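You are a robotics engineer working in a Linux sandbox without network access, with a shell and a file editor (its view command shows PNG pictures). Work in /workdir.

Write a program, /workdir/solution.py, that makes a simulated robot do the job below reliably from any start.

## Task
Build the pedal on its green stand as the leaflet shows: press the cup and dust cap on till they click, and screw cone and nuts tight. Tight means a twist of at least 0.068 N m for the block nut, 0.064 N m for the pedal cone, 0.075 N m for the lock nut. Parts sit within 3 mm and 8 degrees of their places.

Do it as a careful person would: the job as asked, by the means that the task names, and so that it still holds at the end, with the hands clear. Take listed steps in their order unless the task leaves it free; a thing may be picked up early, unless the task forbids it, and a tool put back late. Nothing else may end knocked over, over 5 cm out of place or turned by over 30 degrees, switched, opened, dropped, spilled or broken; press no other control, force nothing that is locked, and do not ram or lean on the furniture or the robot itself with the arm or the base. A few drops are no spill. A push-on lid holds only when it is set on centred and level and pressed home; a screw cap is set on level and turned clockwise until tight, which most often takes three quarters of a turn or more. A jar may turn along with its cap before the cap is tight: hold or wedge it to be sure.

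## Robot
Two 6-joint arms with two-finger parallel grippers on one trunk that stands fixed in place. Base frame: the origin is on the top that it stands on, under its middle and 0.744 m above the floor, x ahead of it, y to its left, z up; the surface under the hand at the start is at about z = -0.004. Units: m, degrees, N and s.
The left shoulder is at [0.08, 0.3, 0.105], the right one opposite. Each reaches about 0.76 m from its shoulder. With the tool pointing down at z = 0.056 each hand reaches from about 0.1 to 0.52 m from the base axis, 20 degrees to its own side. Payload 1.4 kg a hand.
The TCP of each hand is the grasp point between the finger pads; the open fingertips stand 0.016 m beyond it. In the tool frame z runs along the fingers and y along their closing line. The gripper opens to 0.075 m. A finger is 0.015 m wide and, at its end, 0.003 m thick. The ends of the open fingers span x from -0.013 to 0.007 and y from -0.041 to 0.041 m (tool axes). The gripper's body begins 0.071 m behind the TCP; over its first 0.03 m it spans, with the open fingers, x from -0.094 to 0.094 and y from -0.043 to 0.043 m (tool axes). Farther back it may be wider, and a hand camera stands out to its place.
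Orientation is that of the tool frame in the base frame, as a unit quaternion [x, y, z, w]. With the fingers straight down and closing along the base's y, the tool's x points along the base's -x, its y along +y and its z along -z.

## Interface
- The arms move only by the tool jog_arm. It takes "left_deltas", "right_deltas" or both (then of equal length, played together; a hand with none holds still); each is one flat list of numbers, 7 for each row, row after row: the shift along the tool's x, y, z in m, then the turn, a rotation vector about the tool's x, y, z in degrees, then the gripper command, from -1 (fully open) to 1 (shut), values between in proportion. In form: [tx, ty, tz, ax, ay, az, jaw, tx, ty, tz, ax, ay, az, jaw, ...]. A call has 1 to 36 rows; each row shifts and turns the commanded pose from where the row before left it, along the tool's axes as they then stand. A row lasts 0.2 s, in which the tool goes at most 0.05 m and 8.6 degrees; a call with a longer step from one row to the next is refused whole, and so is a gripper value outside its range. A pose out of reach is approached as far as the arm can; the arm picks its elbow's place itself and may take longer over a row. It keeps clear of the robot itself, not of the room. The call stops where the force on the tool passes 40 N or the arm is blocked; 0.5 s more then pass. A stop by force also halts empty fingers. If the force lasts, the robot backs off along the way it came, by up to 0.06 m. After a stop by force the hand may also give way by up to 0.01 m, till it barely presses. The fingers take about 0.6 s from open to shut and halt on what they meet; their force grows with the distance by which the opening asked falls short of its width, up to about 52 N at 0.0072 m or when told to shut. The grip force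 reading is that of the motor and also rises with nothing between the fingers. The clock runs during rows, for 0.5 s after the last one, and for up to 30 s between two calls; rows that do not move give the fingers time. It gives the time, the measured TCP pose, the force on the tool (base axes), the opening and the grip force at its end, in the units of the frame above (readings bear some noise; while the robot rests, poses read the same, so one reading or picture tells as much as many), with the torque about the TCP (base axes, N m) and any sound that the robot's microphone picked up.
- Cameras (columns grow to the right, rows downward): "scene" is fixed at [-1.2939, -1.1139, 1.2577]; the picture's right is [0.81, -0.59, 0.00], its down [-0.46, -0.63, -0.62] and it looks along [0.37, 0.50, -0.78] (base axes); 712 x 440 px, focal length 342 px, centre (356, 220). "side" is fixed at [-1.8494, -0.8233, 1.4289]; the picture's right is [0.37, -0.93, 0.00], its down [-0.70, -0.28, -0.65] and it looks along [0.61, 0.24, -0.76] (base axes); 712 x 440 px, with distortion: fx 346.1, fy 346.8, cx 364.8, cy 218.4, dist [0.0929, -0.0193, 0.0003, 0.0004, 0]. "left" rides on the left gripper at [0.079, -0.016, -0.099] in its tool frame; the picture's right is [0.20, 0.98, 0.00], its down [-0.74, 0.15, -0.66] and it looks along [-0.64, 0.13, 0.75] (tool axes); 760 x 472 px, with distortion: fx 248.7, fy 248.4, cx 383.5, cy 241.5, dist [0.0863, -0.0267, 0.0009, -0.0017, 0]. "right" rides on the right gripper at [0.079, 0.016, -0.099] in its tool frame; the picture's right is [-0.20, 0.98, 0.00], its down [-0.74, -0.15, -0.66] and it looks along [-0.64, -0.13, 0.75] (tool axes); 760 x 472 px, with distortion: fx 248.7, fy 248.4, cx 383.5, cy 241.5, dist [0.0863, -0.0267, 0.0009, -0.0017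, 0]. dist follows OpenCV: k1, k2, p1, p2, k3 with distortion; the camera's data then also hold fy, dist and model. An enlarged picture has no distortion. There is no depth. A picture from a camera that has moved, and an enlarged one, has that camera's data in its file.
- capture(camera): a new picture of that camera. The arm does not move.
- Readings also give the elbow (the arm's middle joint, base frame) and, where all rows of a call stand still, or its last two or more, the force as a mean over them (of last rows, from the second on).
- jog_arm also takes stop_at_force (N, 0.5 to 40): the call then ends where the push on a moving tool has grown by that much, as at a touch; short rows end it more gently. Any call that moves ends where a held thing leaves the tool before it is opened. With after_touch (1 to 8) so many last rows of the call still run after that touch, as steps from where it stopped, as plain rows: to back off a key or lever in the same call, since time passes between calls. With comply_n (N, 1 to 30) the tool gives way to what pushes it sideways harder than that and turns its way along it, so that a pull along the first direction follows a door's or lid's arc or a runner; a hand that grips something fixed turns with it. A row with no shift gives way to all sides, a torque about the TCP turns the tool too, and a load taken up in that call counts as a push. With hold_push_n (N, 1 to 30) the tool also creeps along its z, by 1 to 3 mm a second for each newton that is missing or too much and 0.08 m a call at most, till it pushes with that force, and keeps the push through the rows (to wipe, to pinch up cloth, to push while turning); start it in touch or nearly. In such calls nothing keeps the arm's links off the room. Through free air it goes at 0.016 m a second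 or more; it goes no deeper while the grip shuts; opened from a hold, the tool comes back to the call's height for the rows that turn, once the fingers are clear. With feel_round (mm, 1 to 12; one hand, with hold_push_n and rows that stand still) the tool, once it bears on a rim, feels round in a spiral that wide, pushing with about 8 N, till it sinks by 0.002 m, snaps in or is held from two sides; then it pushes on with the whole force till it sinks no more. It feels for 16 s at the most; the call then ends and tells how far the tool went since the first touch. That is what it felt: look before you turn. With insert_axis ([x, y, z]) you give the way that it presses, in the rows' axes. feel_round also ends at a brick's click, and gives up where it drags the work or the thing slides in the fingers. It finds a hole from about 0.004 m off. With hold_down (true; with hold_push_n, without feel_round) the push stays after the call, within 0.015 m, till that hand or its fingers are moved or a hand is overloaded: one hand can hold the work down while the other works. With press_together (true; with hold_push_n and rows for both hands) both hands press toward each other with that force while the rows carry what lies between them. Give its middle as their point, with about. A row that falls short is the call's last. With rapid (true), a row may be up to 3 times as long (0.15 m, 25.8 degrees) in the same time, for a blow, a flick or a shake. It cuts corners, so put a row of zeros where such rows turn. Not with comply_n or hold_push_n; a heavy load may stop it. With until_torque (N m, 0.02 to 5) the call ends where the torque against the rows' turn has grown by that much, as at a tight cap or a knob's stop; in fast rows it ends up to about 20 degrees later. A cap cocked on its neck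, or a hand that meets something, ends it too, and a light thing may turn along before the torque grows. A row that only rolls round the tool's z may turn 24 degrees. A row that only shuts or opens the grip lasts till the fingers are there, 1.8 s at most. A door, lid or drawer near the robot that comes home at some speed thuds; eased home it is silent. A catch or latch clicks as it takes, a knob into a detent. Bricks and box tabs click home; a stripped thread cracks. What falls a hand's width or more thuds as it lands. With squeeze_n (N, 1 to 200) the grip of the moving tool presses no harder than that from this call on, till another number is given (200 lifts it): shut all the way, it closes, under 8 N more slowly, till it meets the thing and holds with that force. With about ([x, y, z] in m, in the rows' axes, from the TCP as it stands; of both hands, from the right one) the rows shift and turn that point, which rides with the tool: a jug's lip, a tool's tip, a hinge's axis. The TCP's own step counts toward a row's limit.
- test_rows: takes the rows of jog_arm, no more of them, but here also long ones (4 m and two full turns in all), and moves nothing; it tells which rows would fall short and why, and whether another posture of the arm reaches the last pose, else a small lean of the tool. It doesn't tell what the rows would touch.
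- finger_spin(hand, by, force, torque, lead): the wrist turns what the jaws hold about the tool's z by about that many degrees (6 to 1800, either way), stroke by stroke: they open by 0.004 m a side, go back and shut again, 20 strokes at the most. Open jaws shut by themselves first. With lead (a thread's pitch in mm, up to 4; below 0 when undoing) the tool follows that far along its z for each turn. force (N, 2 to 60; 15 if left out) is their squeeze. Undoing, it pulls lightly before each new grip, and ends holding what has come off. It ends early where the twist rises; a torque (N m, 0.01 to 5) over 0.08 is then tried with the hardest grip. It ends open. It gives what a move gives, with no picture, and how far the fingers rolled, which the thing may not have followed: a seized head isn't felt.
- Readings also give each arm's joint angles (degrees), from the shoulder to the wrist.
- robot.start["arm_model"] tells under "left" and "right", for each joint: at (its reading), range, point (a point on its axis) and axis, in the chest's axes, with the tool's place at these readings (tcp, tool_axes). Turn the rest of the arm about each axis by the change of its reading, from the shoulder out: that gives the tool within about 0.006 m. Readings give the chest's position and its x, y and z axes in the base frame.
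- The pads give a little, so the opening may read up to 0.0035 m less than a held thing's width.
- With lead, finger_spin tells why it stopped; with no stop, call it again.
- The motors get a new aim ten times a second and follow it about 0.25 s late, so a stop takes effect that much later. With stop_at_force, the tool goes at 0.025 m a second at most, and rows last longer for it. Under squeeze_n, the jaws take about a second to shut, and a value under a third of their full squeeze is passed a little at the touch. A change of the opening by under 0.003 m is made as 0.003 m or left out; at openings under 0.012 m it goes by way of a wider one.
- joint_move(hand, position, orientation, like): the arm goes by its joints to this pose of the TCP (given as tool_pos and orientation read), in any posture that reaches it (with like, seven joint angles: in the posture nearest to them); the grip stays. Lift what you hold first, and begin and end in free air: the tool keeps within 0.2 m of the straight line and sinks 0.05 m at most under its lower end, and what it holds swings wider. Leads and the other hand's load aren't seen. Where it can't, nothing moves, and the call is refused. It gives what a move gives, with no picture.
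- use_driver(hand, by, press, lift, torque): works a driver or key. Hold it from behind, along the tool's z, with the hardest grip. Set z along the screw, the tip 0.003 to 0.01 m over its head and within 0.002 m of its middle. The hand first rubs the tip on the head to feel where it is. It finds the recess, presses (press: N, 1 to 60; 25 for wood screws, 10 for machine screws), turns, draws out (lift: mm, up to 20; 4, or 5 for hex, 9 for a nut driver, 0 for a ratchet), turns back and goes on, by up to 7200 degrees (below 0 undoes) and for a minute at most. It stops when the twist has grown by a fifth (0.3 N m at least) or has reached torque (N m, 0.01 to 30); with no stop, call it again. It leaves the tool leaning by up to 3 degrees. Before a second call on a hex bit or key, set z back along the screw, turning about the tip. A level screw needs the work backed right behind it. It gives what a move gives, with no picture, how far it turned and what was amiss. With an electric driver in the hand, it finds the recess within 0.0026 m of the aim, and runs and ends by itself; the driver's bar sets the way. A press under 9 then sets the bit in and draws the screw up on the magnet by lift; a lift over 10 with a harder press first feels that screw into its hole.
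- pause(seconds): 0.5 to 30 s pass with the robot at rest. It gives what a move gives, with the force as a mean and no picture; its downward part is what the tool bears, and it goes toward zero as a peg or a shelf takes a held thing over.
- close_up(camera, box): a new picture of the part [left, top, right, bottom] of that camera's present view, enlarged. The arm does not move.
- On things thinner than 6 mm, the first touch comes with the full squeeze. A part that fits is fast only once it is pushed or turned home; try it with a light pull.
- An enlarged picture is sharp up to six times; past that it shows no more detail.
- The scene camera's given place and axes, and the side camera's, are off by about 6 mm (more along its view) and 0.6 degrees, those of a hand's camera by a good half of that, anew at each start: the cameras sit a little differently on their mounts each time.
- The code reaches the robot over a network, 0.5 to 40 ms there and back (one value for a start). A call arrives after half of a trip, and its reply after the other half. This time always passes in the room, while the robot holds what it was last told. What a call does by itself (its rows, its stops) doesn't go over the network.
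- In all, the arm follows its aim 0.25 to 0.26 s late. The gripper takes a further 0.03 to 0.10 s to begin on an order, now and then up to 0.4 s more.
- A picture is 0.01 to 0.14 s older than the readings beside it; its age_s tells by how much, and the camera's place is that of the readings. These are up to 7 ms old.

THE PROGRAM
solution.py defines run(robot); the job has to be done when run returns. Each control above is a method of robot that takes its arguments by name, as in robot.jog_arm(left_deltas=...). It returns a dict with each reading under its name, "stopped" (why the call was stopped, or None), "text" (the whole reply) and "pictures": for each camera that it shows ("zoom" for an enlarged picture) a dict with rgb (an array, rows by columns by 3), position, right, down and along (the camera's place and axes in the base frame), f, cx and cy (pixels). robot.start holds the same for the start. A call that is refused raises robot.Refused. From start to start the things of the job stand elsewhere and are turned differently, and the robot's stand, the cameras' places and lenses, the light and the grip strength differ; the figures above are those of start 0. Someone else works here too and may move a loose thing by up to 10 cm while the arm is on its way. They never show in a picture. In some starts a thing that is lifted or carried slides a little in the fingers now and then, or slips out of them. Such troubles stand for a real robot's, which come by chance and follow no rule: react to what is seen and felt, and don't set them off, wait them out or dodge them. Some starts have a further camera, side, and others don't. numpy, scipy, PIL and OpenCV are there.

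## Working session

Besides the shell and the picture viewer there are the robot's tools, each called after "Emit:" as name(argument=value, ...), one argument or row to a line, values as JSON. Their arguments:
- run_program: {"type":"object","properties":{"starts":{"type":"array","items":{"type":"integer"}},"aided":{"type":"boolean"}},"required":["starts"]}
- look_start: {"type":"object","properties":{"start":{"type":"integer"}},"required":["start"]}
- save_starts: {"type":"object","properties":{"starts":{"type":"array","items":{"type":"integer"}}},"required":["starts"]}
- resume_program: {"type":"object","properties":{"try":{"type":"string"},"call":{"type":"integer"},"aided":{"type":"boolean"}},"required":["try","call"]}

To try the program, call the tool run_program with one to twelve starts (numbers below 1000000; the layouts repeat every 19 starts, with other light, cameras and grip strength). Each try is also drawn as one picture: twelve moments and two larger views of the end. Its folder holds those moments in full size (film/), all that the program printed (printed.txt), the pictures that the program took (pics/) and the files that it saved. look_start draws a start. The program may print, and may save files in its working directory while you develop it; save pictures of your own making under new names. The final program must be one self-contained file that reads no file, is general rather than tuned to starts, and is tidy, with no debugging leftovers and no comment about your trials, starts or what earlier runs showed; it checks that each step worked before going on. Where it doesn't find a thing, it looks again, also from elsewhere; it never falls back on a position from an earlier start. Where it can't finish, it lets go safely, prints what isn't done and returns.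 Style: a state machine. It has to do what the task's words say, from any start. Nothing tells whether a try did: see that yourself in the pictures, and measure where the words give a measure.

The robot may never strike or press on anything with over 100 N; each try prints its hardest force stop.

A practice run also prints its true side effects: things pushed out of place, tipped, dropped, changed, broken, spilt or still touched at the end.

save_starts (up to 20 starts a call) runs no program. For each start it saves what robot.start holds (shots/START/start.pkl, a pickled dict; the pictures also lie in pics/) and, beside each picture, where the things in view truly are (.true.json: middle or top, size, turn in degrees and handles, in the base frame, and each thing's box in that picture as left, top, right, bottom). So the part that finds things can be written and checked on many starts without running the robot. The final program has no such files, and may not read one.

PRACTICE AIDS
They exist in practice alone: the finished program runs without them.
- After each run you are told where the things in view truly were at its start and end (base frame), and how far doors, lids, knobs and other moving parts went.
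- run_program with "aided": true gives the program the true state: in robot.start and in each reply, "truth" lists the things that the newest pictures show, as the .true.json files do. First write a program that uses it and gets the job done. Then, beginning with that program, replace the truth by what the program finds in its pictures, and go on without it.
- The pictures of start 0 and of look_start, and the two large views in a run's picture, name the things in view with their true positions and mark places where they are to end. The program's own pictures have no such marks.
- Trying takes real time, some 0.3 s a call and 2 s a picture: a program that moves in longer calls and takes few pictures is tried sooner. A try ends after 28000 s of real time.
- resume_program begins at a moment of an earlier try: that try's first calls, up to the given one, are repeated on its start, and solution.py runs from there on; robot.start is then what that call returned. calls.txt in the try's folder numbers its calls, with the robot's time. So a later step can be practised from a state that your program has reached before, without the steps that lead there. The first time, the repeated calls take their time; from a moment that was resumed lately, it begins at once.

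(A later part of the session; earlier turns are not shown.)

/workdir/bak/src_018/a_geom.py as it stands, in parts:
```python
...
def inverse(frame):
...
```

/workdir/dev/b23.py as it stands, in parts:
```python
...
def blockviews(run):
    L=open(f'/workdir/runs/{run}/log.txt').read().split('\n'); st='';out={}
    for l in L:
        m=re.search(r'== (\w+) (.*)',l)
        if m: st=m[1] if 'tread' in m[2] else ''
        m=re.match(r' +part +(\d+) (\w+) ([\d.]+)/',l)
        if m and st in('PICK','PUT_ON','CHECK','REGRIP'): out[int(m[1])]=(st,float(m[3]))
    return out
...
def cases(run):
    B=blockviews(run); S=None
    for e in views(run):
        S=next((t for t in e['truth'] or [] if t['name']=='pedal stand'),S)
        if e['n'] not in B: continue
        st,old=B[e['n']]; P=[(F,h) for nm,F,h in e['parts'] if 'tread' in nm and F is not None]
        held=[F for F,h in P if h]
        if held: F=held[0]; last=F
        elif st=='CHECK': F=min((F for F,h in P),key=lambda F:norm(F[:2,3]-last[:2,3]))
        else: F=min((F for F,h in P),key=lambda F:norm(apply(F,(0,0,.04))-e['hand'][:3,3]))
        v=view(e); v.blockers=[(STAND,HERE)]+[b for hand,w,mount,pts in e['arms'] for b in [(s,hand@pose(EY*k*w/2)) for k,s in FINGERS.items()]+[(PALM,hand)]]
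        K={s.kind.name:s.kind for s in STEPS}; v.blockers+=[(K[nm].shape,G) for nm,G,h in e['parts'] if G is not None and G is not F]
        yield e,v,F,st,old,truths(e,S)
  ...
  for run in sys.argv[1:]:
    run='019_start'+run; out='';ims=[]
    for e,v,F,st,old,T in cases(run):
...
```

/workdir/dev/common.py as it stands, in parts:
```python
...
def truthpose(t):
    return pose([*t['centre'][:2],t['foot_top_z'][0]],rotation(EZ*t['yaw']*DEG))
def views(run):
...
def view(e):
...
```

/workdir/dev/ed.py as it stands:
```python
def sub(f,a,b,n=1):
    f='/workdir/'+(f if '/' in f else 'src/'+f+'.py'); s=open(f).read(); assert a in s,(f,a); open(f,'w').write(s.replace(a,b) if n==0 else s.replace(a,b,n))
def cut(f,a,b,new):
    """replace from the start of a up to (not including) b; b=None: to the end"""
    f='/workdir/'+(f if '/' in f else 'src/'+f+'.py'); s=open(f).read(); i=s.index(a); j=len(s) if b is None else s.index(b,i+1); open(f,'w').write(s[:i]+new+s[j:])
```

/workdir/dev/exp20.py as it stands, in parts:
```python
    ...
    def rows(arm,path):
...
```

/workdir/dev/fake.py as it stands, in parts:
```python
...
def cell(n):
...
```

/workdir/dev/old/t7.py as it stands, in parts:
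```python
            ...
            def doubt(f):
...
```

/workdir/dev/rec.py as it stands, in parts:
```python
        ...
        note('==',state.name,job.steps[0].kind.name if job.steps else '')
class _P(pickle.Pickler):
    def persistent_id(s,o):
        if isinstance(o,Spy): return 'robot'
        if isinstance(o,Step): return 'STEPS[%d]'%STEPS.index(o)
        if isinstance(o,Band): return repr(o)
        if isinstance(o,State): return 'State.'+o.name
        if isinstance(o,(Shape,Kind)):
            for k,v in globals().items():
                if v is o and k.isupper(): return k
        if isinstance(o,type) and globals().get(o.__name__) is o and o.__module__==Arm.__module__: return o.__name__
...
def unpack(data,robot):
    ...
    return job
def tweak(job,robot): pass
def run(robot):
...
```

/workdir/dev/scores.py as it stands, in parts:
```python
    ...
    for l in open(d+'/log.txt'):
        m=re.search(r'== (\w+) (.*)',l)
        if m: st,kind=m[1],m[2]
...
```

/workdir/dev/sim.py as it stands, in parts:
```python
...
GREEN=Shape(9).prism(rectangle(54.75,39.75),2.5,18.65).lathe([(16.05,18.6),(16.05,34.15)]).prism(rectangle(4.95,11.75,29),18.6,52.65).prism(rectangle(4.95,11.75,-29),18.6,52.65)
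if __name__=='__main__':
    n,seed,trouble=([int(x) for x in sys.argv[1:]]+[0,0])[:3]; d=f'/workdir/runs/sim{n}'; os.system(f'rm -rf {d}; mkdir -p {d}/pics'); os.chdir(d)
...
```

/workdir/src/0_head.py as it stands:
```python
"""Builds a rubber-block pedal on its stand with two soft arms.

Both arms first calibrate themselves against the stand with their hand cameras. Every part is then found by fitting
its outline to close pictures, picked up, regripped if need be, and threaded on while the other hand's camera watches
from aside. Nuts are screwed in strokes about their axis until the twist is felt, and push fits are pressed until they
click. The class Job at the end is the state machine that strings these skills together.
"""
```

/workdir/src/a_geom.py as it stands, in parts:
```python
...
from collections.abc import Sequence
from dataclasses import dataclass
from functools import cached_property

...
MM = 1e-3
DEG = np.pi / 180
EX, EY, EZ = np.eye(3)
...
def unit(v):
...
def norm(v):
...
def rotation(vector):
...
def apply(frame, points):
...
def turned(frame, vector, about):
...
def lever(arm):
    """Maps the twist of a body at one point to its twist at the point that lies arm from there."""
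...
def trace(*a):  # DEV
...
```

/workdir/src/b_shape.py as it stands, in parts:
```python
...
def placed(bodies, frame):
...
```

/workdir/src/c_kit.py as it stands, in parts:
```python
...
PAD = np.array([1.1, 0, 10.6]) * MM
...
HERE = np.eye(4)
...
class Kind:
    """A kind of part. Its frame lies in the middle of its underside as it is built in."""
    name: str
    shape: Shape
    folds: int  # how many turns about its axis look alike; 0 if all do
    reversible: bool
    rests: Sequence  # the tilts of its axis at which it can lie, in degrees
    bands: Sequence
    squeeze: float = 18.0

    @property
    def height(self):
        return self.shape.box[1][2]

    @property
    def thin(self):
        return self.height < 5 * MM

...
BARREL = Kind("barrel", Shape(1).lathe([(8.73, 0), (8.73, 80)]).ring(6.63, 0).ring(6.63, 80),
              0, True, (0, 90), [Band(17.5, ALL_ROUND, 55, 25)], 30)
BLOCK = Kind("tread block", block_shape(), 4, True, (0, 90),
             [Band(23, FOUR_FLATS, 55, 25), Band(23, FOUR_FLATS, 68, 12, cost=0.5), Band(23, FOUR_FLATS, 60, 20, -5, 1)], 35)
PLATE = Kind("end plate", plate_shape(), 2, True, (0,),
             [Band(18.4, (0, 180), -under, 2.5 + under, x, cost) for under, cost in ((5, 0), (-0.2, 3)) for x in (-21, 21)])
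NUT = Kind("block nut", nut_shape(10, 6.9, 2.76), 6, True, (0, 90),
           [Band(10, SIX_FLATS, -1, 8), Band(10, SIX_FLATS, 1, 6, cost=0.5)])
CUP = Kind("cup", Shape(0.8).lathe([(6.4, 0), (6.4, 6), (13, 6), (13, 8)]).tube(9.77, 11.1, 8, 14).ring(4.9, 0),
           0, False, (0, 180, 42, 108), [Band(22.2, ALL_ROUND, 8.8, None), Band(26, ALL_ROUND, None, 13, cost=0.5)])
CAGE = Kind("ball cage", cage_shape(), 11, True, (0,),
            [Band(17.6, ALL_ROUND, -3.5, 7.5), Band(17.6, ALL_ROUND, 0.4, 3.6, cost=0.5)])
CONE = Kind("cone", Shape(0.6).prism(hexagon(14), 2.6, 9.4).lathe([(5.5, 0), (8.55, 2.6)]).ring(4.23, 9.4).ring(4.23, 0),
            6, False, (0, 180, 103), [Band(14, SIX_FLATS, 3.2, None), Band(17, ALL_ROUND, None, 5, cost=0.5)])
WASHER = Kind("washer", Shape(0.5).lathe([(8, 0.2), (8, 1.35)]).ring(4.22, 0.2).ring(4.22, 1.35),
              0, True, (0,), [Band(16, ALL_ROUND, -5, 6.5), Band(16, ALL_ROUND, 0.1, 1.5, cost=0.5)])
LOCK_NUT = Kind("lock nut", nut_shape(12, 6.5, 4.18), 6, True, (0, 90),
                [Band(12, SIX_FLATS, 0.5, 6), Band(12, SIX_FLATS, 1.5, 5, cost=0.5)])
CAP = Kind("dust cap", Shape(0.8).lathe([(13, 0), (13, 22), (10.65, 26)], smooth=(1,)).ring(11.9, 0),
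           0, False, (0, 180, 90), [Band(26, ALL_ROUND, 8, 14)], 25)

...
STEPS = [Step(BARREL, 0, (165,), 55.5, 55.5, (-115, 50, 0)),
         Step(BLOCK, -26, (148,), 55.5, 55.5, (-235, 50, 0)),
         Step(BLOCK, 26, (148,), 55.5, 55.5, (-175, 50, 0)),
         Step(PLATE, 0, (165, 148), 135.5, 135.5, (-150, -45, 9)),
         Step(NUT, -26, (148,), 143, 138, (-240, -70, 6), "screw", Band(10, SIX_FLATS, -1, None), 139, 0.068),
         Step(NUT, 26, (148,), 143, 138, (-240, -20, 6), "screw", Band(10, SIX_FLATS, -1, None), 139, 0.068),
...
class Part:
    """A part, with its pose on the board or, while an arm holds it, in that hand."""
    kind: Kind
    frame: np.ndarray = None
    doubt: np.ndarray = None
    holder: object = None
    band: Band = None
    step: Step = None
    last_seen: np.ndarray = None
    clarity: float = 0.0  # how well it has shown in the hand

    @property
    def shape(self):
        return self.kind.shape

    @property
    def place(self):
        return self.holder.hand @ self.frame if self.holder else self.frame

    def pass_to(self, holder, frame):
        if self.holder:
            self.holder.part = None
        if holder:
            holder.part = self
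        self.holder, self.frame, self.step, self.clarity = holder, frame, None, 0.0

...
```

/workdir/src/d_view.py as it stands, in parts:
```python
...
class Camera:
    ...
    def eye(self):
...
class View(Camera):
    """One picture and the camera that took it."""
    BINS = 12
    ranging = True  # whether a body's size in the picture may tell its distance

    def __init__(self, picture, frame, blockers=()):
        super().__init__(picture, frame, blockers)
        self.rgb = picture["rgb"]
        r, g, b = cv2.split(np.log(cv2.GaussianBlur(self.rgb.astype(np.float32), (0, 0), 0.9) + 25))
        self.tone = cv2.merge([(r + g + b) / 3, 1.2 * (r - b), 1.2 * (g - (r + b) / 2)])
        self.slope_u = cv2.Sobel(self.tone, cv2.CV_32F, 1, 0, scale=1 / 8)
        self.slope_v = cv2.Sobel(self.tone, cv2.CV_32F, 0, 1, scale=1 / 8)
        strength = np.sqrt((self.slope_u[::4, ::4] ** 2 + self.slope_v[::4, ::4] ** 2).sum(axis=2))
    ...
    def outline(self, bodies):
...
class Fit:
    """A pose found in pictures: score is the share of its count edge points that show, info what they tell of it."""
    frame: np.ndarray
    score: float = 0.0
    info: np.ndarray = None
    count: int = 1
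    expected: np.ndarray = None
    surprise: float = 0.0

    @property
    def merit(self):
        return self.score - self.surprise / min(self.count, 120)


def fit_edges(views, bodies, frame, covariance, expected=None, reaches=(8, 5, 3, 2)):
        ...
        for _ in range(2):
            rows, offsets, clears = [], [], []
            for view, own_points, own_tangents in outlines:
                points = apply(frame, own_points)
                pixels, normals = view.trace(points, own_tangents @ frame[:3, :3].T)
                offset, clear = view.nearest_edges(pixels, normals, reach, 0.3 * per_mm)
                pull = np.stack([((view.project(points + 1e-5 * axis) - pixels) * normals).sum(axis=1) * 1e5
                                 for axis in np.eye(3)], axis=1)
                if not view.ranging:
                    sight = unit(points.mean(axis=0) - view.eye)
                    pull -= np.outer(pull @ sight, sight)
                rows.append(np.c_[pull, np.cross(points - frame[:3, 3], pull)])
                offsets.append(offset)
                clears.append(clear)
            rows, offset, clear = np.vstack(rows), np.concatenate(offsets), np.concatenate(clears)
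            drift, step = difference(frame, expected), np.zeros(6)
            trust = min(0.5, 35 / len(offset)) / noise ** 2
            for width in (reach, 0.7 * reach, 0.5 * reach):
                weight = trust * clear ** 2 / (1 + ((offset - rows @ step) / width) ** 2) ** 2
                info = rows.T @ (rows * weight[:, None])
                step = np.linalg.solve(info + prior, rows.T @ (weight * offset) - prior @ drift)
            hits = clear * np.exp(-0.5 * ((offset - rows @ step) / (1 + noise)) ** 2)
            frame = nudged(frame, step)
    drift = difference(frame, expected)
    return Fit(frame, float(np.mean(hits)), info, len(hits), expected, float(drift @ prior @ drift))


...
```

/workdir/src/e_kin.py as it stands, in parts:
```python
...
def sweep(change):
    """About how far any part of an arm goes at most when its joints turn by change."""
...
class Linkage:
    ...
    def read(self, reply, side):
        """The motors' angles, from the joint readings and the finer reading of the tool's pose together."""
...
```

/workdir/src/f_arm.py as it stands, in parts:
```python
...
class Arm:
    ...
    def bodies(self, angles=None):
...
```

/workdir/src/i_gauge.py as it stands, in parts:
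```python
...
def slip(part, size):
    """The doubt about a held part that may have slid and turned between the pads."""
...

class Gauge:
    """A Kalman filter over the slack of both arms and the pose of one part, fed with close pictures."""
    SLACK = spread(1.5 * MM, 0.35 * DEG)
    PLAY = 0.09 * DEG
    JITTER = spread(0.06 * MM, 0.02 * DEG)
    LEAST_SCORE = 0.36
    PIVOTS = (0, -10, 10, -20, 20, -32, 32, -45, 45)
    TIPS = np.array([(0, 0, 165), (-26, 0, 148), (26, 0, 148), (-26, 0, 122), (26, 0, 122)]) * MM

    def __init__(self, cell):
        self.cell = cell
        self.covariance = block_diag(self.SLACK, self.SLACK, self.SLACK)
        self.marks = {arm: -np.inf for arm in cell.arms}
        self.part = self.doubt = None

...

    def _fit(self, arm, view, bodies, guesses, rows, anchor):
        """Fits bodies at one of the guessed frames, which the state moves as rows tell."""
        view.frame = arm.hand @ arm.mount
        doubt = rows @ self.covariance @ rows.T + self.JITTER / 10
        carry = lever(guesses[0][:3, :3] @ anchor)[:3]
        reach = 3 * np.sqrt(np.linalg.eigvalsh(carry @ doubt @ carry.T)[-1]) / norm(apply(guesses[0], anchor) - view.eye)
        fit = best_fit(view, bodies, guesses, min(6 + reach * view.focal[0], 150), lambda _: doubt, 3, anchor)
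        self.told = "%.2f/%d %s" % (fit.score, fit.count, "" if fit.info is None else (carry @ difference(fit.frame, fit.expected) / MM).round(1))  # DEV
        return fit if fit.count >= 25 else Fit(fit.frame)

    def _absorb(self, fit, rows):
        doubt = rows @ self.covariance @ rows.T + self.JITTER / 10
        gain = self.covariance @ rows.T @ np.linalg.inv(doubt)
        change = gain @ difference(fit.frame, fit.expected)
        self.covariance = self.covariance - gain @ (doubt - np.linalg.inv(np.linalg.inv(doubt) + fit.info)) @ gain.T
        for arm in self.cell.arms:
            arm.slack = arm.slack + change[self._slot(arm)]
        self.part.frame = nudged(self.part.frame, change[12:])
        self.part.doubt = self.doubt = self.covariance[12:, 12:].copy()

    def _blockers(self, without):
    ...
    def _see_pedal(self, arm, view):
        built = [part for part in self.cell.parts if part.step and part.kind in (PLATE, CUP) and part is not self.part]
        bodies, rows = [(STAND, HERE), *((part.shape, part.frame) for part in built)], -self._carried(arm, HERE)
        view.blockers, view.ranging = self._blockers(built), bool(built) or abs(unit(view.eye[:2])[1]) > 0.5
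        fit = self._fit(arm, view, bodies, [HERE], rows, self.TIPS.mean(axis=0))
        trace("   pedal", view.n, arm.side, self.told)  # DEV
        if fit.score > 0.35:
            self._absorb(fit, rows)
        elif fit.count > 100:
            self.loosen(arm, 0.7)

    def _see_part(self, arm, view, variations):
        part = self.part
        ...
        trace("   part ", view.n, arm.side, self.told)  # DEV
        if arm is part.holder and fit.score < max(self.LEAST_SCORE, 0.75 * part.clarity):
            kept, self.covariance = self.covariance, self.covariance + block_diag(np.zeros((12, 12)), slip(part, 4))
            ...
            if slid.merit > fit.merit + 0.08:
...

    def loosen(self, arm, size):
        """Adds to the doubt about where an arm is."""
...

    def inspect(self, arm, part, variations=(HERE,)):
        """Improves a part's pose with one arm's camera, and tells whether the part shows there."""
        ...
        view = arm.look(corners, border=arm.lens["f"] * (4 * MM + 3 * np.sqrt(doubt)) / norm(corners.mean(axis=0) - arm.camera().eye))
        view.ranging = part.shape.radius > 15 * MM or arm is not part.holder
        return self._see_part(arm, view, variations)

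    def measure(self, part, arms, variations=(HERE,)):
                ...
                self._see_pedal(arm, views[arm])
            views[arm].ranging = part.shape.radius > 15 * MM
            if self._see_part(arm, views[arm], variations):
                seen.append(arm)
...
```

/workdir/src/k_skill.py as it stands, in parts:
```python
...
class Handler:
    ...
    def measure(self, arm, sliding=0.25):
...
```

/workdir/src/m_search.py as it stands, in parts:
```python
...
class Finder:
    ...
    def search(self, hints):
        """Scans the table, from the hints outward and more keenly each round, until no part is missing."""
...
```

```bash
cd /workdir/dev && cat > /tmp/e.py <<'E'
from ed import *
# ---- kinds
sub('c_kit','''    squeeze: float = 18.0
''','''    clarity: float  # the share of its edges that a picture of it usually shows
    squeeze: float = 18.0
''')
sub('c_kit','55, 25)], 30)','55, 25)], 0.68, 30)')
sub('c_kit','-5, 1)], 35)','-5, 1)], 0.78, 35)')
sub('c_kit','for x in (-21, 21)])','for x in (-21, 21)], 0.7)')
sub('c_kit','1, 6, cost=0.5)])','1, 6, cost=0.5)], 0.7)')
sub('c_kit','13, cost=0.5)])','13, cost=0.5)], 0.58)')
sub('c_kit','3.6, cost=0.5)])','3.6, cost=0.5)], 0.54)')
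sub('c_kit','None, 5, cost=0.5)])','None, 5, cost=0.5)], 0.6)')
sub('c_kit','1.5, cost=0.5)])','1.5, cost=0.5)], 0.56)')
sub('c_kit','1.5, 5, cost=0.5)])','1.5, 5, cost=0.5)], 0.62)')
sub('c_kit','8, 14)], 25)','8, 14)], 0.6, 25)')
sub('c_kit','''(2 * np.pi * k / max(count * self.folds, 1))) for k in range(count)]'''[1:],'''2 * np.pi * (k - count // 2) / max(count * self.folds, 1))) for k in range(count)]''')
sub('c_kit','''    clarity: float = 0.0  # how well it has shown in the hand
''','''    clarity: dict = field(default_factory=dict)  # how well it has last shown in the hand, for each arm's camera
''')
sub('c_kit','= holder, frame, None, 0.0','= holder, frame, None, {}')
sub('a_geom','import dataclass\n','import dataclass, field\n')
# ---- gauge
sub('i_gauge','''    LEAST_SCORE = 0.36
''','')
cut('i_gauge','''        if arm is part.holder and fit.score <''','''    def loosen''','''        if part.holder and fit.score < 0.75 * max(part.kind.clarity, part.clarity.get(arm, 0)):
            fit = self._find_again(arm, view, rows, fit)
        if fit.score < 0.62 * part.kind.clarity:
            return False
        part.frame = part.frame @ inverse(part.place) @ fit.expected
        part.clarity[arm] = fit.score
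        self._absorb(fit, rows)
        return True

    def _find_again(self, arm, view, rows, poor):
        """A clearly better fit than the poor one, for a held part that has slid or a hand that is off; else the poor one."""
        part, hand, kept = self.part, self.part.holder.hand, self.covariance
        self.covariance = kept + block_diag(*(4 * self.SLACK * (each is part.holder is not arm) for each in self.cell.arms),
                                            slip(part, 4))
        pivoted = [turned(part.place, hand[:3, 1] * turn * DEG, apply(hand, PAD)) for turn in self.PIVOTS]
        fit = self._fit(arm, view, [(part.shape, HERE)], pivoted, rows, part.shape.middle)
        trace("   slid?", view.n, arm.side, self.told)  # DEV
        if fit.merit > poor.merit + 0.08 and (arm is part.holder or fit.merit > max(poor.merit + 0.15, 0.55)):
            return fit
        self.covariance = kept
        return poor

''')
sub('i_gauge','''            views[arm].ranging = part.shape.radius > 15 * MM
''','''            views[arm].ranging = RANGING(part, arm)
''')
sub('i_gauge','''class Gauge:''','''RANGING = lambda part, arm: False
class Gauge:''')
E
PYTHONPATH=. python3 /tmp/e.py; cat build.py; cat > replay.py <<'E'
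"""replay.py kindregex mode run..: the Gauge on the recorded pictures of PUT_ON, against the truth"""
from common import *
import re,io,i_gauge,a_geom
exec(open('rec.py').read().split('class _P')[1].join(['class _P','']).split('def tweak')[0])
def load(run):
    f=sorted(glob.glob(f'/workdir/runs/{run}/ck*.pkl'),key=lambda f:int(re.search(r'ck(\d+)',f)[1]))[0]
    return unpack(open(f,'rb').read(),None)
def episodes(run,pat):
    out=[];cur=None
    for l in open(f'/workdir/runs/{run}/log.txt'):
        m=re.search(r'== (\w+) (.*)',l)
        if m:
            cur=[m[2],[],[]] if m[1]=='PUT_ON' and re.search(pat,m[2]) else None
            if cur: out.append(cur)
        m=re.match(r' +part +(\d+)',l)
        if m and cur: cur[2].append(int(m[1]))
        if cur and (l.startswith('  at') or l.startswith('  hold')): cur[1].append(cur[2]); cur[2]=[]
    return [(k,g) for k,g,_ in out if len(g)>2]
def replay(run,pat,verbose=False):
    job=load(run); c=job.cell; V={};S=None
    for e in views(run): S=next((t for t in e['truth'] or [] if t['name']=='pedal stand'),S); e['S']=S; V[e['n']]=e
    for kind,groups in episodes(run,pat):
        g=Gauge(c); first=V[groups[0][0]]; holder=c.arms[first['side']=='right']; errs=[]
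        for p,(nm,F,h) in zip(c.parts,first['parts']):
            p.frame,p.holder,p.step,p.clarity=F,None,None,{}
            if h: part=p; p.holder=holder; p.frame=inverse(first['hand'])@F; p.doubt=slip(p,1.5)
            elif F is not None and F[2,3]>.05: p.step=STEPS[c.parts.index(p)]
        for a in c.arms: a.slack=np.zeros(6); a.part=part if a is holder else None
        for i,grp in enumerate(groups[:16]):
            E={V[n]['side']:V[n] for n in grp}
            for a in c.arms:
                e=E.get(a.side)
                if e is None: continue
                a.travelled+=sweep(e['angles']-a.angles); a.angles=e['angles']; a.width=e['width']
                def look(points=None,e=e,a=a,**k): v=view(e); v.n=e['n']; v.frame=a.hand@a.mount; return v
                a.look=look
            if i==0: g.inspect(holder,part); continue
            part.doubt=part.doubt+slip(part,.4); seen=g.measure(part,[a for a in c.arms if a.side in E])
            e=E[holder.side]; S=e['S']; R=rotation(-EZ*S['yaw']*DEG); o=np.array([*S['centre'][:2],S['foot_top_z'][0]]); m=apply(part.place,part.shape.middle)
            T=[R@(np.array(t['centre'])-o) for x in E.values() for t in x['truth'] if kind.split()[-1] in t['name']]
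            if T: errs.append(np.r_[(m-min(T,key=lambda t:norm(t-m)))/MM,len(seen)])
        errs=np.array(errs); yield kind,groups[0][0],errs
if __name__=='__main__':
    i_gauge.RANGING={'n':lambda p,a:False,'y':lambda p,a:True,'o':lambda p,a:a is not p.holder}[sys.argv[2][0]]
    if 'v' in sys.argv[2]: i_gauge.trace=print
    for r in sys.argv[3:]:
        for kind,n,E in replay('019_start'+r,sys.argv[1]):
            print(r,n,'xy',' '.join('%.1f%s'%(norm(e[:2]),'?'*int(2-e[3])) for e in E),'| z %.1f'%np.median(E[:,2]),flush=True)
E
export OMP_NUM_THREADS=1; (python3 replay.py tread n 0 1 2 4 5 6 > /tmp/a.txt 2>&1 & python3 replay.py tread n 7 10 11 14 15 16 > /tmp/b.txt 2>&1; wait); cat /tmp/a.txt /tmp/b.txt | cut -c1-200
```

```text
import glob,re,sys
out=''
for f in sorted(glob.glob('/workdir/src/[0-9a-z]*.py')):
    s=re.sub(r'^from [a-z]_\w+ import \*\n','',open(f).read(),flags=re.M).strip('\n')
    out+=s+('\n' if f.endswith('0_head.py') else '\n\n\n')
args=[]
for n in sys.argv[1:]:
    if n.endswith('.pkl'):
        import base64,zlib; args+=['CK=%r'%base64.b64encode(zlib.compress(open(n,'rb').read())),'CKCALL='+re.findall(r'ck(\d+)',n)[0]]
    else: args.append(n)
if not args: out=re.sub(r'^.*# DEV\n','',out,flags=re.M)
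for n in args: out+=(open(f'/workdir/dev/{n}.py').read() if '=' not in n else n+'\n')+'\n'
open('/workdir/solution.py','w').write(out.rstrip('\n')+'\n')
compile(out,'solution.py','exec')
0 84 xy 0.4 0.5 0.6 0.8 0.1 0.4 0.7 0.2 | z -0.3
0 138 xy 2.3 0.9 0.7 0.8 0.3 0.7 0.6 0.2 | z 0.3
1 84 xy 0.8 0.3 0.8 1.1 0.4 0.6 0.6 1.1 0.9 0.5 0.1 0.4 0.5 | z 0.2
1 126 xy 0.7 0.4 0.1 1.1 1.3 0.9 6.2 | z 0.0
1 151 xy 0.5 0.9 0.7 0.7 0.8 1.2 0.9 0.8 0.8 | z 0.7
2 89 xy 0.9 0.4 0.3 0.4 0.4 0.4 0.4 0.2 0.4 0.3 0.5 0.2 0.8 0.2 0.3 | z -0.4
2 139 xy 1.1 1.8 0.6 0.6 1.8 1.4? 1.1? 11.7? | z -0.9
4 87 xy 0.3 3.3 2.2 2.8 2.3 2.2 2.6 0.7 | z 0.3
4 114 xy 0.3 0.6 0.6 0.4 0.5 0.2 1.2 0.4 0.3 0.6 0.6 5.8 5.4 4.6 5.6 | z 0.0
4 259 xy 0.8 1.3 1.1 0.8 0.9 1.9 1.4 1.9 3.0 3.3 3.3 2.4 3.0 3.2 3.4 | z 0.5
4 342 xy 1.7 1.8 1.5 1.7 2.5 2.1 3.2 1.4 1.3 1.5 0.8 1.3 0.8 1.5 2.2 | z -0.7
5 96 xy 0.8 0.3 0.4 0.4 0.4 0.4 1.3 0.5 1.5 1.4? | z 0.3
5 132 xy 0.7 0.7 0.6 1.0 0.8 0.7 0.6 0.7 0.3 0.4 0.2 0.7 1.1 0.7 1.2 | z 0.4
6 194 xy 0.9 1.3 0.2 1.2 1.2 0.6 0.9 0.7 1.3 0.6 0.7 0.7 0.9 0.4 0.8 | z 0.3
6 269 xy 1.2 1.0 1.0 0.8 0.9 0.3 0.3 0.2 0.6 1.2 | z 0.4
6 299 xy 0.5 1.1 0.5 0.8 0.2 0.3 0.6 0.4 0.3 0.2 0.4 0.7 0.8 0.7 0.7 | z 0.7
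6 378 xy 6.4? 5.7? 6.2? 6.2? 6.0? 5.7? 6.8? 5.9? 6.0?? | z 7.9
7 94 xy 1.6 1.7 1.6 2.0 2.0 2.2 1.5 0.3 0.4 | z 0.8
7 122 xy 1.2 0.9 0.6 1.0 0.8 0.9 0.9 0.5 0.3 0.7 0.8 0.5 0.7? 0.7 | z 0.6
10 77 xy 0.6 0.6 0.3 0.2 0.3 0.8 | z -0.3
10 100 xy 0.6 1.0 0.7 0.3 0.8 1.8 1.9 1.3 14.6? | z 0.2
11 124 xy 1.3 1.1 0.8 1.6 1.5 1.0 0.9 0.6 0.9 1.0 1.3 1.0 1.3 | z 0.1
11 169 xy 1.7 1.3 1.0 1.8 1.5 0.9 1.2 1.9 1.0 1.8 1.7 1.5 | z 0.3
14 256 xy 0.2 0.3 0.7 0.5 0.4 0.1 0.2 0.2 0.9 0.6 0.5 1.0 0.4 0.2 0.3 | z -0.4
15 83 xy 0.7 0.8 0.7 0.8 0.4 0.2 0.6 0.3 0.5 0.8 0.3 0.9 1.0 1.1 0.6 | z 0.6
15 274 xy 0.4 0.2 0.9 0.8 1.0 0.5 0.4 0.4 10.8? | z 0.5
16 96 xy 0.6 0.3 1.1 0.6 0.9 1.3 0.7 0.8 0.5 0.5 1.1 0.7 1.3 0.6 0.7 | z -0.1
16 145 xy 0.8 0.6 1.5 1.8 1.8 0.6 0.6 1.3 2.0 2.4 1.8 2.0 1.7 2.2 2.1 | z 1.4
16 219 xy 2.0 0.3 0.5 0.3 0.3 0.4 0.6 2.0 1.7 2.1 2.1 1.5 2.0 2.2 1.6 | z 1.6
16 276 xy 0.5 0.3 0.3 0.2 0.8 1.0 1.8 0.9 0.7 1.0 0.8 2.1 2.0 2.3 | z 1.0
```

```bash
cd /workdir/dev && export OMP_NUM_THREADS=1; (python3 replay.py tread y 1 2 4 7 10 11 15 > /tmp/a.txt 2>&1 & (python3 replay.py tread nv 10 | tail -19; python3 replay.py tread nv 4 | head -19) > /tmp/b.txt 2>&1; wait); cat /tmp/a.txt /tmp/b.txt | cut -c1-150 | sed 's/  */ /g'
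```

```text
1 84 xy 1.6 2.9 0.9 0.9 0.6 0.2 0.5 0.3 0.2 0.6 0.7 0.6 0.5 | z -0.0
1 126 xy 6.5 1.5 1.2 0.8 0.4 0.3 0.9 | z -0.5
1 151 xy 0.4 0.4 0.7 0.8 0.5 1.1 0.6 0.2 0.4 | z 0.1
2 89 xy 0.8 0.3 0.2 0.5 0.5 0.5 0.4 0.2 0.8 0.5 0.6 0.5 0.3 0.9 1.0 | z -0.6
2 139 xy 1.6 1.2 0.5 0.6 0.9 0.3 6.6 0.5 | z -0.5
4 87 xy 0.3 0.4 0.6 0.9 0.5 0.4 0.8 0.4 | z 0.0
4 114 xy 0.5 0.4 0.5 0.1 0.3 0.2 0.9 0.3 0.4 0.6 0.5 0.7 0.6 0.4 0.3 | z 0.1
4 259 xy 0.7 0.3 1.0 0.8 0.3 0.5 0.0 0.1 0.1 0.2 0.5 0.5 0.6 0.6 0.4 | z -0.5
4 342 xy 1.7 0.9 0.4 0.2 0.3 0.2 0.7 0.7 0.5 0.5 0.2 0.8 0.3 0.7 0.9 | z -1.2
7 94 xy 6.7 9.7 10.8 10.9 11.1 10.7 10.0 2.7 2.9 | z -4.3
7 122 xy 1.0 0.7 0.9 1.3 0.8 0.9 1.1 0.4 0.9 0.3 0.2 0.7 0.7 0.2 | z 0.2
10 77 xy 0.6 0.3 0.3 0.3 0.4 0.8 | z -0.1
10 100 xy 1.0 1.4 1.1 1.4 1.5 0.6 0.6 0.6 0.8 | z -0.4
11 124 xy 3.7 1.4 1.0 1.7 1.0 1.6 1.4 1.0 1.2 1.1 1.3 1.0 1.3 | z 0.1
11 169 xy 1.1 1.2 0.5 1.5 1.1 0.8 1.2 1.2 0.5 1.4 1.3 0.8 | z -0.1
15 83 xy 0.3 0.7 0.6 1.2 0.4 1.0 1.5 1.0 0.9 0.5 0.5 0.7 0.8 0.7 0.9 | z 0.6
15 274 xy 1.0 1.4 4.0? 1.1 0.9 1.4 1.5 1.5 0.6 | z 0.1
 part 114 right 0.50/85 [0.1 0. 0.2]
 slid? 114 right 0.66/76 [-0.3 0.6 -0.1]
 pedal 113 left 0.74/179 [0.2 0.1 0.2]
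 at [ 26.38 2.09 150.53] lean [ 1.14 -2.74] yaw -5.4 in hand [43.71 -1.41 72.13] [-0.53 0. -0.85]
 part 115 left 0.56/70 [-0. 0. 0.]
 slid? 115 left 0.55/67 [ 0.2 -0.4 2.2]
 pedal 116 right 0.65/135 [-0. 0. -0.]
 part 116 right 0.57/89 [0.1 0.3 0.3]
 slid? 116 right 0.61/81 [-0.3 0.9 -0.4]
 pedal 115 left 0.74/153 [0.1 0. 0.2]
 at [ 25.95 -0.64 143.13] lean [ 1.28 -1.79] yaw -5.4 in hand [43.68 -1.39 72.09] [-0.53 0. -0.85]
 part 117 left 0.47/187 [ 0. -0. 0.2]
 slid? 117 left 0.61/147 [-1.4 -1.3 1.2]
 pedal 118 right 0.28/374 [ 0. -0. 0.]
 part 118 right 0.13/110 [ 0.3 -5.6 2. ]
 slid? 118 right 0.50/148 [ 1.6 0.4 -1.5]
 pedal 117 left 0.61/178 [-1.2 0.3 0.8]
 at [ 25.1 -25.76 73.88] lean [ 0.56 16.39] yaw -4.5 in hand [61.29 -0.84 52.86] [-0.77 0.02 -0.64]
10 100 xy 0.6 1.0 0.7 0.3 0.8 1.8 1.9 1.3 14.6? | z 0.2
 part 87 left 0.54/120 [-0.4 -0.1 -0.1]
 slid? 87 left 0.62/153 [-0.8 0.2 -0.3]
 part 88 left 0.70/52 [-0.1 0.5 0.1]
 pedal 89 right 0.57/270 [-1.3 -0.7 -0.8]
 part 89 right 0.74/52 [-1.6 -1.3 1. ]
 pedal 88 left 0.61/114 [ 0. -0.9 -0. ]
 at [-29.64 0.17 170.93] lean [ 0.25 -0.68] yaw -90.0 in hand [47.77 0.93 51.7 ] [-0.75 -0.02 -0.67]
 part 90 left 0.59/64 [ 0.2 -0.5 -0.1]
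 pedal 91 right 0.57/275 [0. 0. 0.]
 part 91 right 0.79/54 [ 0.6 0.4 -0.3]
 pedal 90 left 0.53/76 [-1.6 1.6 -0.4]
 at [-23.96 2.72 155.33] lean [-0.23 -0.23] yaw -86.4 in hand [47.26 -0.21 52.81] [-0.73 0. -0.68]
 part 92 left 0.64/68 [-0.1 -0. -0.1]
 pedal 93 right 0.57/260 [-0. 0. 0.]
 part 93 right 0.72/67 [0.1 0.1 0.5]
 pedal 92 left 0.73/55 [-0. -0.1 0. ]
 at [-24.73 -0.9 150.29] lean [0.51 0.29] yaw -85.8 in hand [47.41 -0.15 52.73] [-0.73 -0. -0.68]
 part 94 left 0.52/67 [ 0. -0. -0.]
 slid? 94 left 0.60/66 [ 0. -0.1 0.3]
Traceback (most recent call last):
 File "/workdir/dev/replay.py", line 48, in <module>
 print(r,n,'xy',' '.join('%.1f%s'%(norm(e[:2]),'?'*int(2-e[3])) for e in E),'| z %.1f'%np.median(E[:,2]),flush=True)
 ~~~~~^^^^^^^^^^^^^^^^^^^^^^^^^^^^^^^^^^^^^^^^^^^^^^^^^^^^^^^^^^^^^^^^^^^^^^^^^^^^^^^^^^^^^^^^^^^^^^^^^^^^^^^^^^^^^^
BrokenPipeError: [Errno 32] Broken pipe
```

```bash
cd /workdir/dev && cat > /tmp/e.py <<'E'
from ed import *
sub('d_view','''    ranging = True  # whether a body's size in the picture may tell its distance
''','')
cut('d_view','''                if not view.ranging:''','''                rows.append(np.c_[pull''','')
sub('d_view','''    surprise: float = 0.0
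''','''    doubt: np.ndarray = None
    surprise: float = 0.0
''')
sub('d_view','expected, float(drift','expected, covariance, float(drift')
sub('i_gauge','RANGING = lambda part, arm: False\n','')
sub('i_gauge','''            views[arm].ranging = RANGING(part, arm)
''','')
sub('i_gauge','''        view.ranging = part.shape.radius > 15 * MM or arm is not part.holder
''','')
sub('i_gauge','''view.blockers, view.ranging = self._blockers(built), bool(built) or abs(unit(view.eye[:2])[1]) > 0.5''','view.blockers = self._blockers(built)')
sub('i_gauge','''        doubt = rows @ self.covariance @ rows.T + self.JITTER / 10
        carry = lever(guesses[0][:3, :3] @ anchor)[:3]
        reach = 3 * np.sqrt(np.linalg.eigvalsh(carry @ doubt @ carry.T)[-1]) / norm(apply(guesses[0], anchor) - view.eye)
''','''        doubt = rows @ self.covariance @ rows.T + self.JITTER / 10
        carry, sight = lever(guesses[0][:3, :3] @ anchor)[:3], apply(guesses[0], anchor) - view.eye
        reach = 3 * np.sqrt(np.linalg.eigvalsh(carry @ doubt @ carry.T)[-1]) / norm(sight)
        doubt[:3, :3] += np.outer(sight, sight) * self.RANGING ** 2
''')
sub('i_gauge','''        doubt = rows @ self.covariance @ rows.T + self.JITTER / 10
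        gain = self.covariance @ rows.T @ np.linalg.inv(doubt)
''','''        gain = self.covariance @ rows.T @ inverse(fit.doubt)
''')
sub('i_gauge','(doubt - np.linalg.inv(np.linalg.inv(doubt) + fit.info))','(fit.doubt - inverse(inverse(fit.doubt) + fit.info))')
sub('i_gauge','''    PIVOTS''','''    RANGING = 0.025  # the share by which a thing's size in one picture may mislead about its distance
    PIVOTS''')
sub('i_gauge','''        view.frame = arm.hand @ arm.mount
''','''        view.frame = arm.hand @ arm.mount
        points = view.outline(placed(bodies, guesses[0]))[0]
        anchor = apply(inverse(guesses[0]), points.mean(axis=0)) if len(points) else bodies[0][0].middle
''')
sub('i_gauge','guesses, rows, anchor):','guesses, rows):')
sub('i_gauge',', rows, self.TIPS.mean(axis=0))',', rows)')
sub('i_gauge',', rows, part.shape.middle)',', rows)',0)
sub('dev/replay.py',"""i_gauge.RANGING={'n':lambda p,a:False,'y':lambda p,a:True,'o':lambda p,a:a is not p.holder}[sys.argv[2][0]]""","Gauge.RANGING=float(sys.argv[2].strip('v'))")
E
PYTHONPATH=. python3 /tmp/e.py; export OMP_NUM_THREADS=1; (python3 replay.py tread .025 1 2 4 7 10 11 15 16 > /tmp/a.txt 2>&1 & python3 replay.py tread .012 1 2 4 7 10 11 15 16 > /tmp/b.txt 2>&1; wait); cat /tmp/a.txt; echo; cat /tmp/b.txt
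```

```text
1 84 xy 0.5 0.5 0.5 0.8 0.5 0.4 0.6 0.8 0.6 0.2 0.2 0.1 0.2 | z 0.2
1 126 xy 0.7 0.5 0.2 0.4 0.5 0.3 0.8 | z -0.3
1 151 xy 0.6 0.2 0.5 0.5 0.6 1.1 0.8 0.8 0.8 | z -0.1
2 89 xy 0.8 0.2 0.1 0.5 0.2 0.5 0.9 0.6 0.9 0.4 0.4 0.5 0.2 0.7 0.7 | z -0.6
2 139 xy 0.8 0.4 1.0 1.0 0.7 1.1 1.3 1.0 | z -0.6
4 87 xy 0.3 1.8 1.2 1.5 1.2 1.0 1.3 0.6 | z -0.1
4 114 xy 0.3 0.5 0.5 0.2 0.2 0.2 0.9 0.3 0.4 0.5 0.5 0.7 0.5 0.3 0.3 | z 0.0
4 259 xy 1.0 1.8 1.7 1.5 1.3 2.3 1.6 1.6 1.6 2.7 2.6 1.7 2.0 3.1 2.8 | z 0.2
4 342 xy 1.6 2.3 2.0 2.2 2.6 1.8 2.2 1.5 1.2 1.7 1.6 2.3 1.4 2.0 2.1 | z -0.5
7 94 xy 1.0 1.1 0.6 1.0 0.9 1.0 0.2 0.2 0.1 | z -0.0
7 122 xy 1.0 0.7 0.6 1.0 0.6 0.8 0.9 0.3 0.8 0.2 0.3 0.4 0.7 0.3 | z 0.4
10 77 xy 0.7 0.6 0.5 0.4 0.2 0.9 | z -0.3
10 100 xy 0.8 0.7 0.9 0.2 0.3 1.1 1.2 0.6 0.9 | z 0.0
11 124 xy 1.5 1.2 0.8 4.9 4.1 4.7 4.7 4.6 4.6 4.6 4.5 4.2 4.4 | z -1.0
11 169 xy 1.6 0.9 0.2 1.0 0.7 0.2 0.8 0.9 0.2 1.1 1.1 0.6 | z -0.0
15 83 xy 0.8 0.7 0.4 0.9 0.0 0.5 1.1 0.6 0.4 0.5 0.2 0.6 0.7 0.7 0.6 | z 0.3
15 274 xy 0.9 1.1 0.3 0.2 0.1 0.7 0.9 1.0 1.0 | z 0.7
16 96 xy 0.6 0.6 0.3 0.3 0.2 0.5 0.6 0.2 0.5 0.4 0.3 0.5 1.3 0.4 0.2 | z -0.3
16 145 xy 0.5 0.5 1.2 3.7 4.5 4.5 4.5 4.7 1.7 2.0 1.3 1.5 1.1 1.9 1.5 | z 1.2
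16 219 xy 0.4 0.4 0.3 0.3 0.4 0.6 0.5 2.1 1.8 2.1 0.5 0.5 0.4 1.9 1.6 | z 0.7
16 276 xy 0.4 0.4 0.3 0.1 0.6 0.6 1.6 0.6 0.5 0.9 0.9 0.4 1.2 1.7 | z 0.6

1 84 xy 1.6 1.4 0.6 0.8 0.5 0.4 0.5 0.8 0.6 0.3 0.3 0.2 0.3 | z 0.1
1 126 xy 0.6 0.4 0.1 0.3 0.4 0.3 0.8 | z -0.2
1 151 xy 0.5 0.1 0.4 0.3 0.5 1.0 0.7 0.8 0.6 | z 0.1
2 89 xy 0.8 0.3 0.1 0.4 0.3 0.3 0.4 0.1 0.4 0.2 0.4 0.3 0.7 0.3 0.3 | z -0.7
2 139 xy 0.7 0.7 1.2 1.2 0.8 1.2 1.5 0.9 | z -0.5
4 87 xy 0.4 2.3 1.1 1.4 1.1 0.9 1.2 0.4 | z 0.1
4 114 xy 0.3 0.4 0.5 0.2 0.3 0.2 0.9 0.3 0.4 0.6 0.6 0.7 0.5 0.3 0.3 | z 0.1
4 259 xy 0.9 1.6 1.5 1.3 1.1 2.0 1.4 1.4 1.4 0.6 0.5 0.5 0.4 0.2 0.3 | z 0.1
4 342 xy 1.0 0.5 1.0 1.1 1.6 1.0 1.0 0.9 0.7 0.6 0.4 0.9 0.3 0.4 0.8 | z -0.3
7 94 xy 0.9 1.1 0.6 0.9 0.9 0.9 0.3 0.5 0.3 | z 0.2
7 122 xy 1.0 0.7 0.7 1.1 0.7 0.8 1.0 0.4 0.9 0.3 0.3 0.6 0.8 0.3 | z 0.4
10 77 xy 0.8 0.7 0.4 0.4 0.3 1.1 | z -0.3
10 100 xy 0.8 0.8 1.1 0.3 0.3 1.2 1.4 0.8 0.9 | z 0.1
11 124 xy 1.5 1.2 0.8 1.6 0.9 1.4 1.3 1.0 1.2 0.9 1.1 0.8 1.1 | z -0.0
11 169 xy 1.0 0.9 0.1 0.9 0.6 0.1 0.9 1.0 0.2 1.2 1.1 0.7 | z 0.2
15 83 xy 0.6 0.7 0.5 1.0 0.1 0.6 1.1 0.6 0.5 0.5 0.3 0.7 0.8 0.8 0.8 | z 0.5
15 274 xy 0.8 1.2 0.4 0.3 0.2 0.8 1.0 1.2 11.0? | z 0.7
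16 96 xy 0.5 0.6 0.4 0.2 0.4 0.6 0.4 0.3 0.4 0.3 0.3 0.4 1.1 0.2 0.4 | z -0.3
16 145 xy 0.5 0.7 0.6 0.6 0.6 0.7 0.7 1.0 0.6 1.7 1.1 1.4 1.0 1.8 1.4 | z 0.4
16 219 xy 0.4 0.4 0.4 0.1 0.5 0.6 0.5 2.0 1.7 2.0 0.5 0.4 0.5 1.9 1.5 | z 0.8
16 276 xy 0.3 0.3 0.3 0.3 0.7 0.6 1.7 0.6 0.4 0.9 0.7 1.4 0.9 1.6 | z 0.7
```

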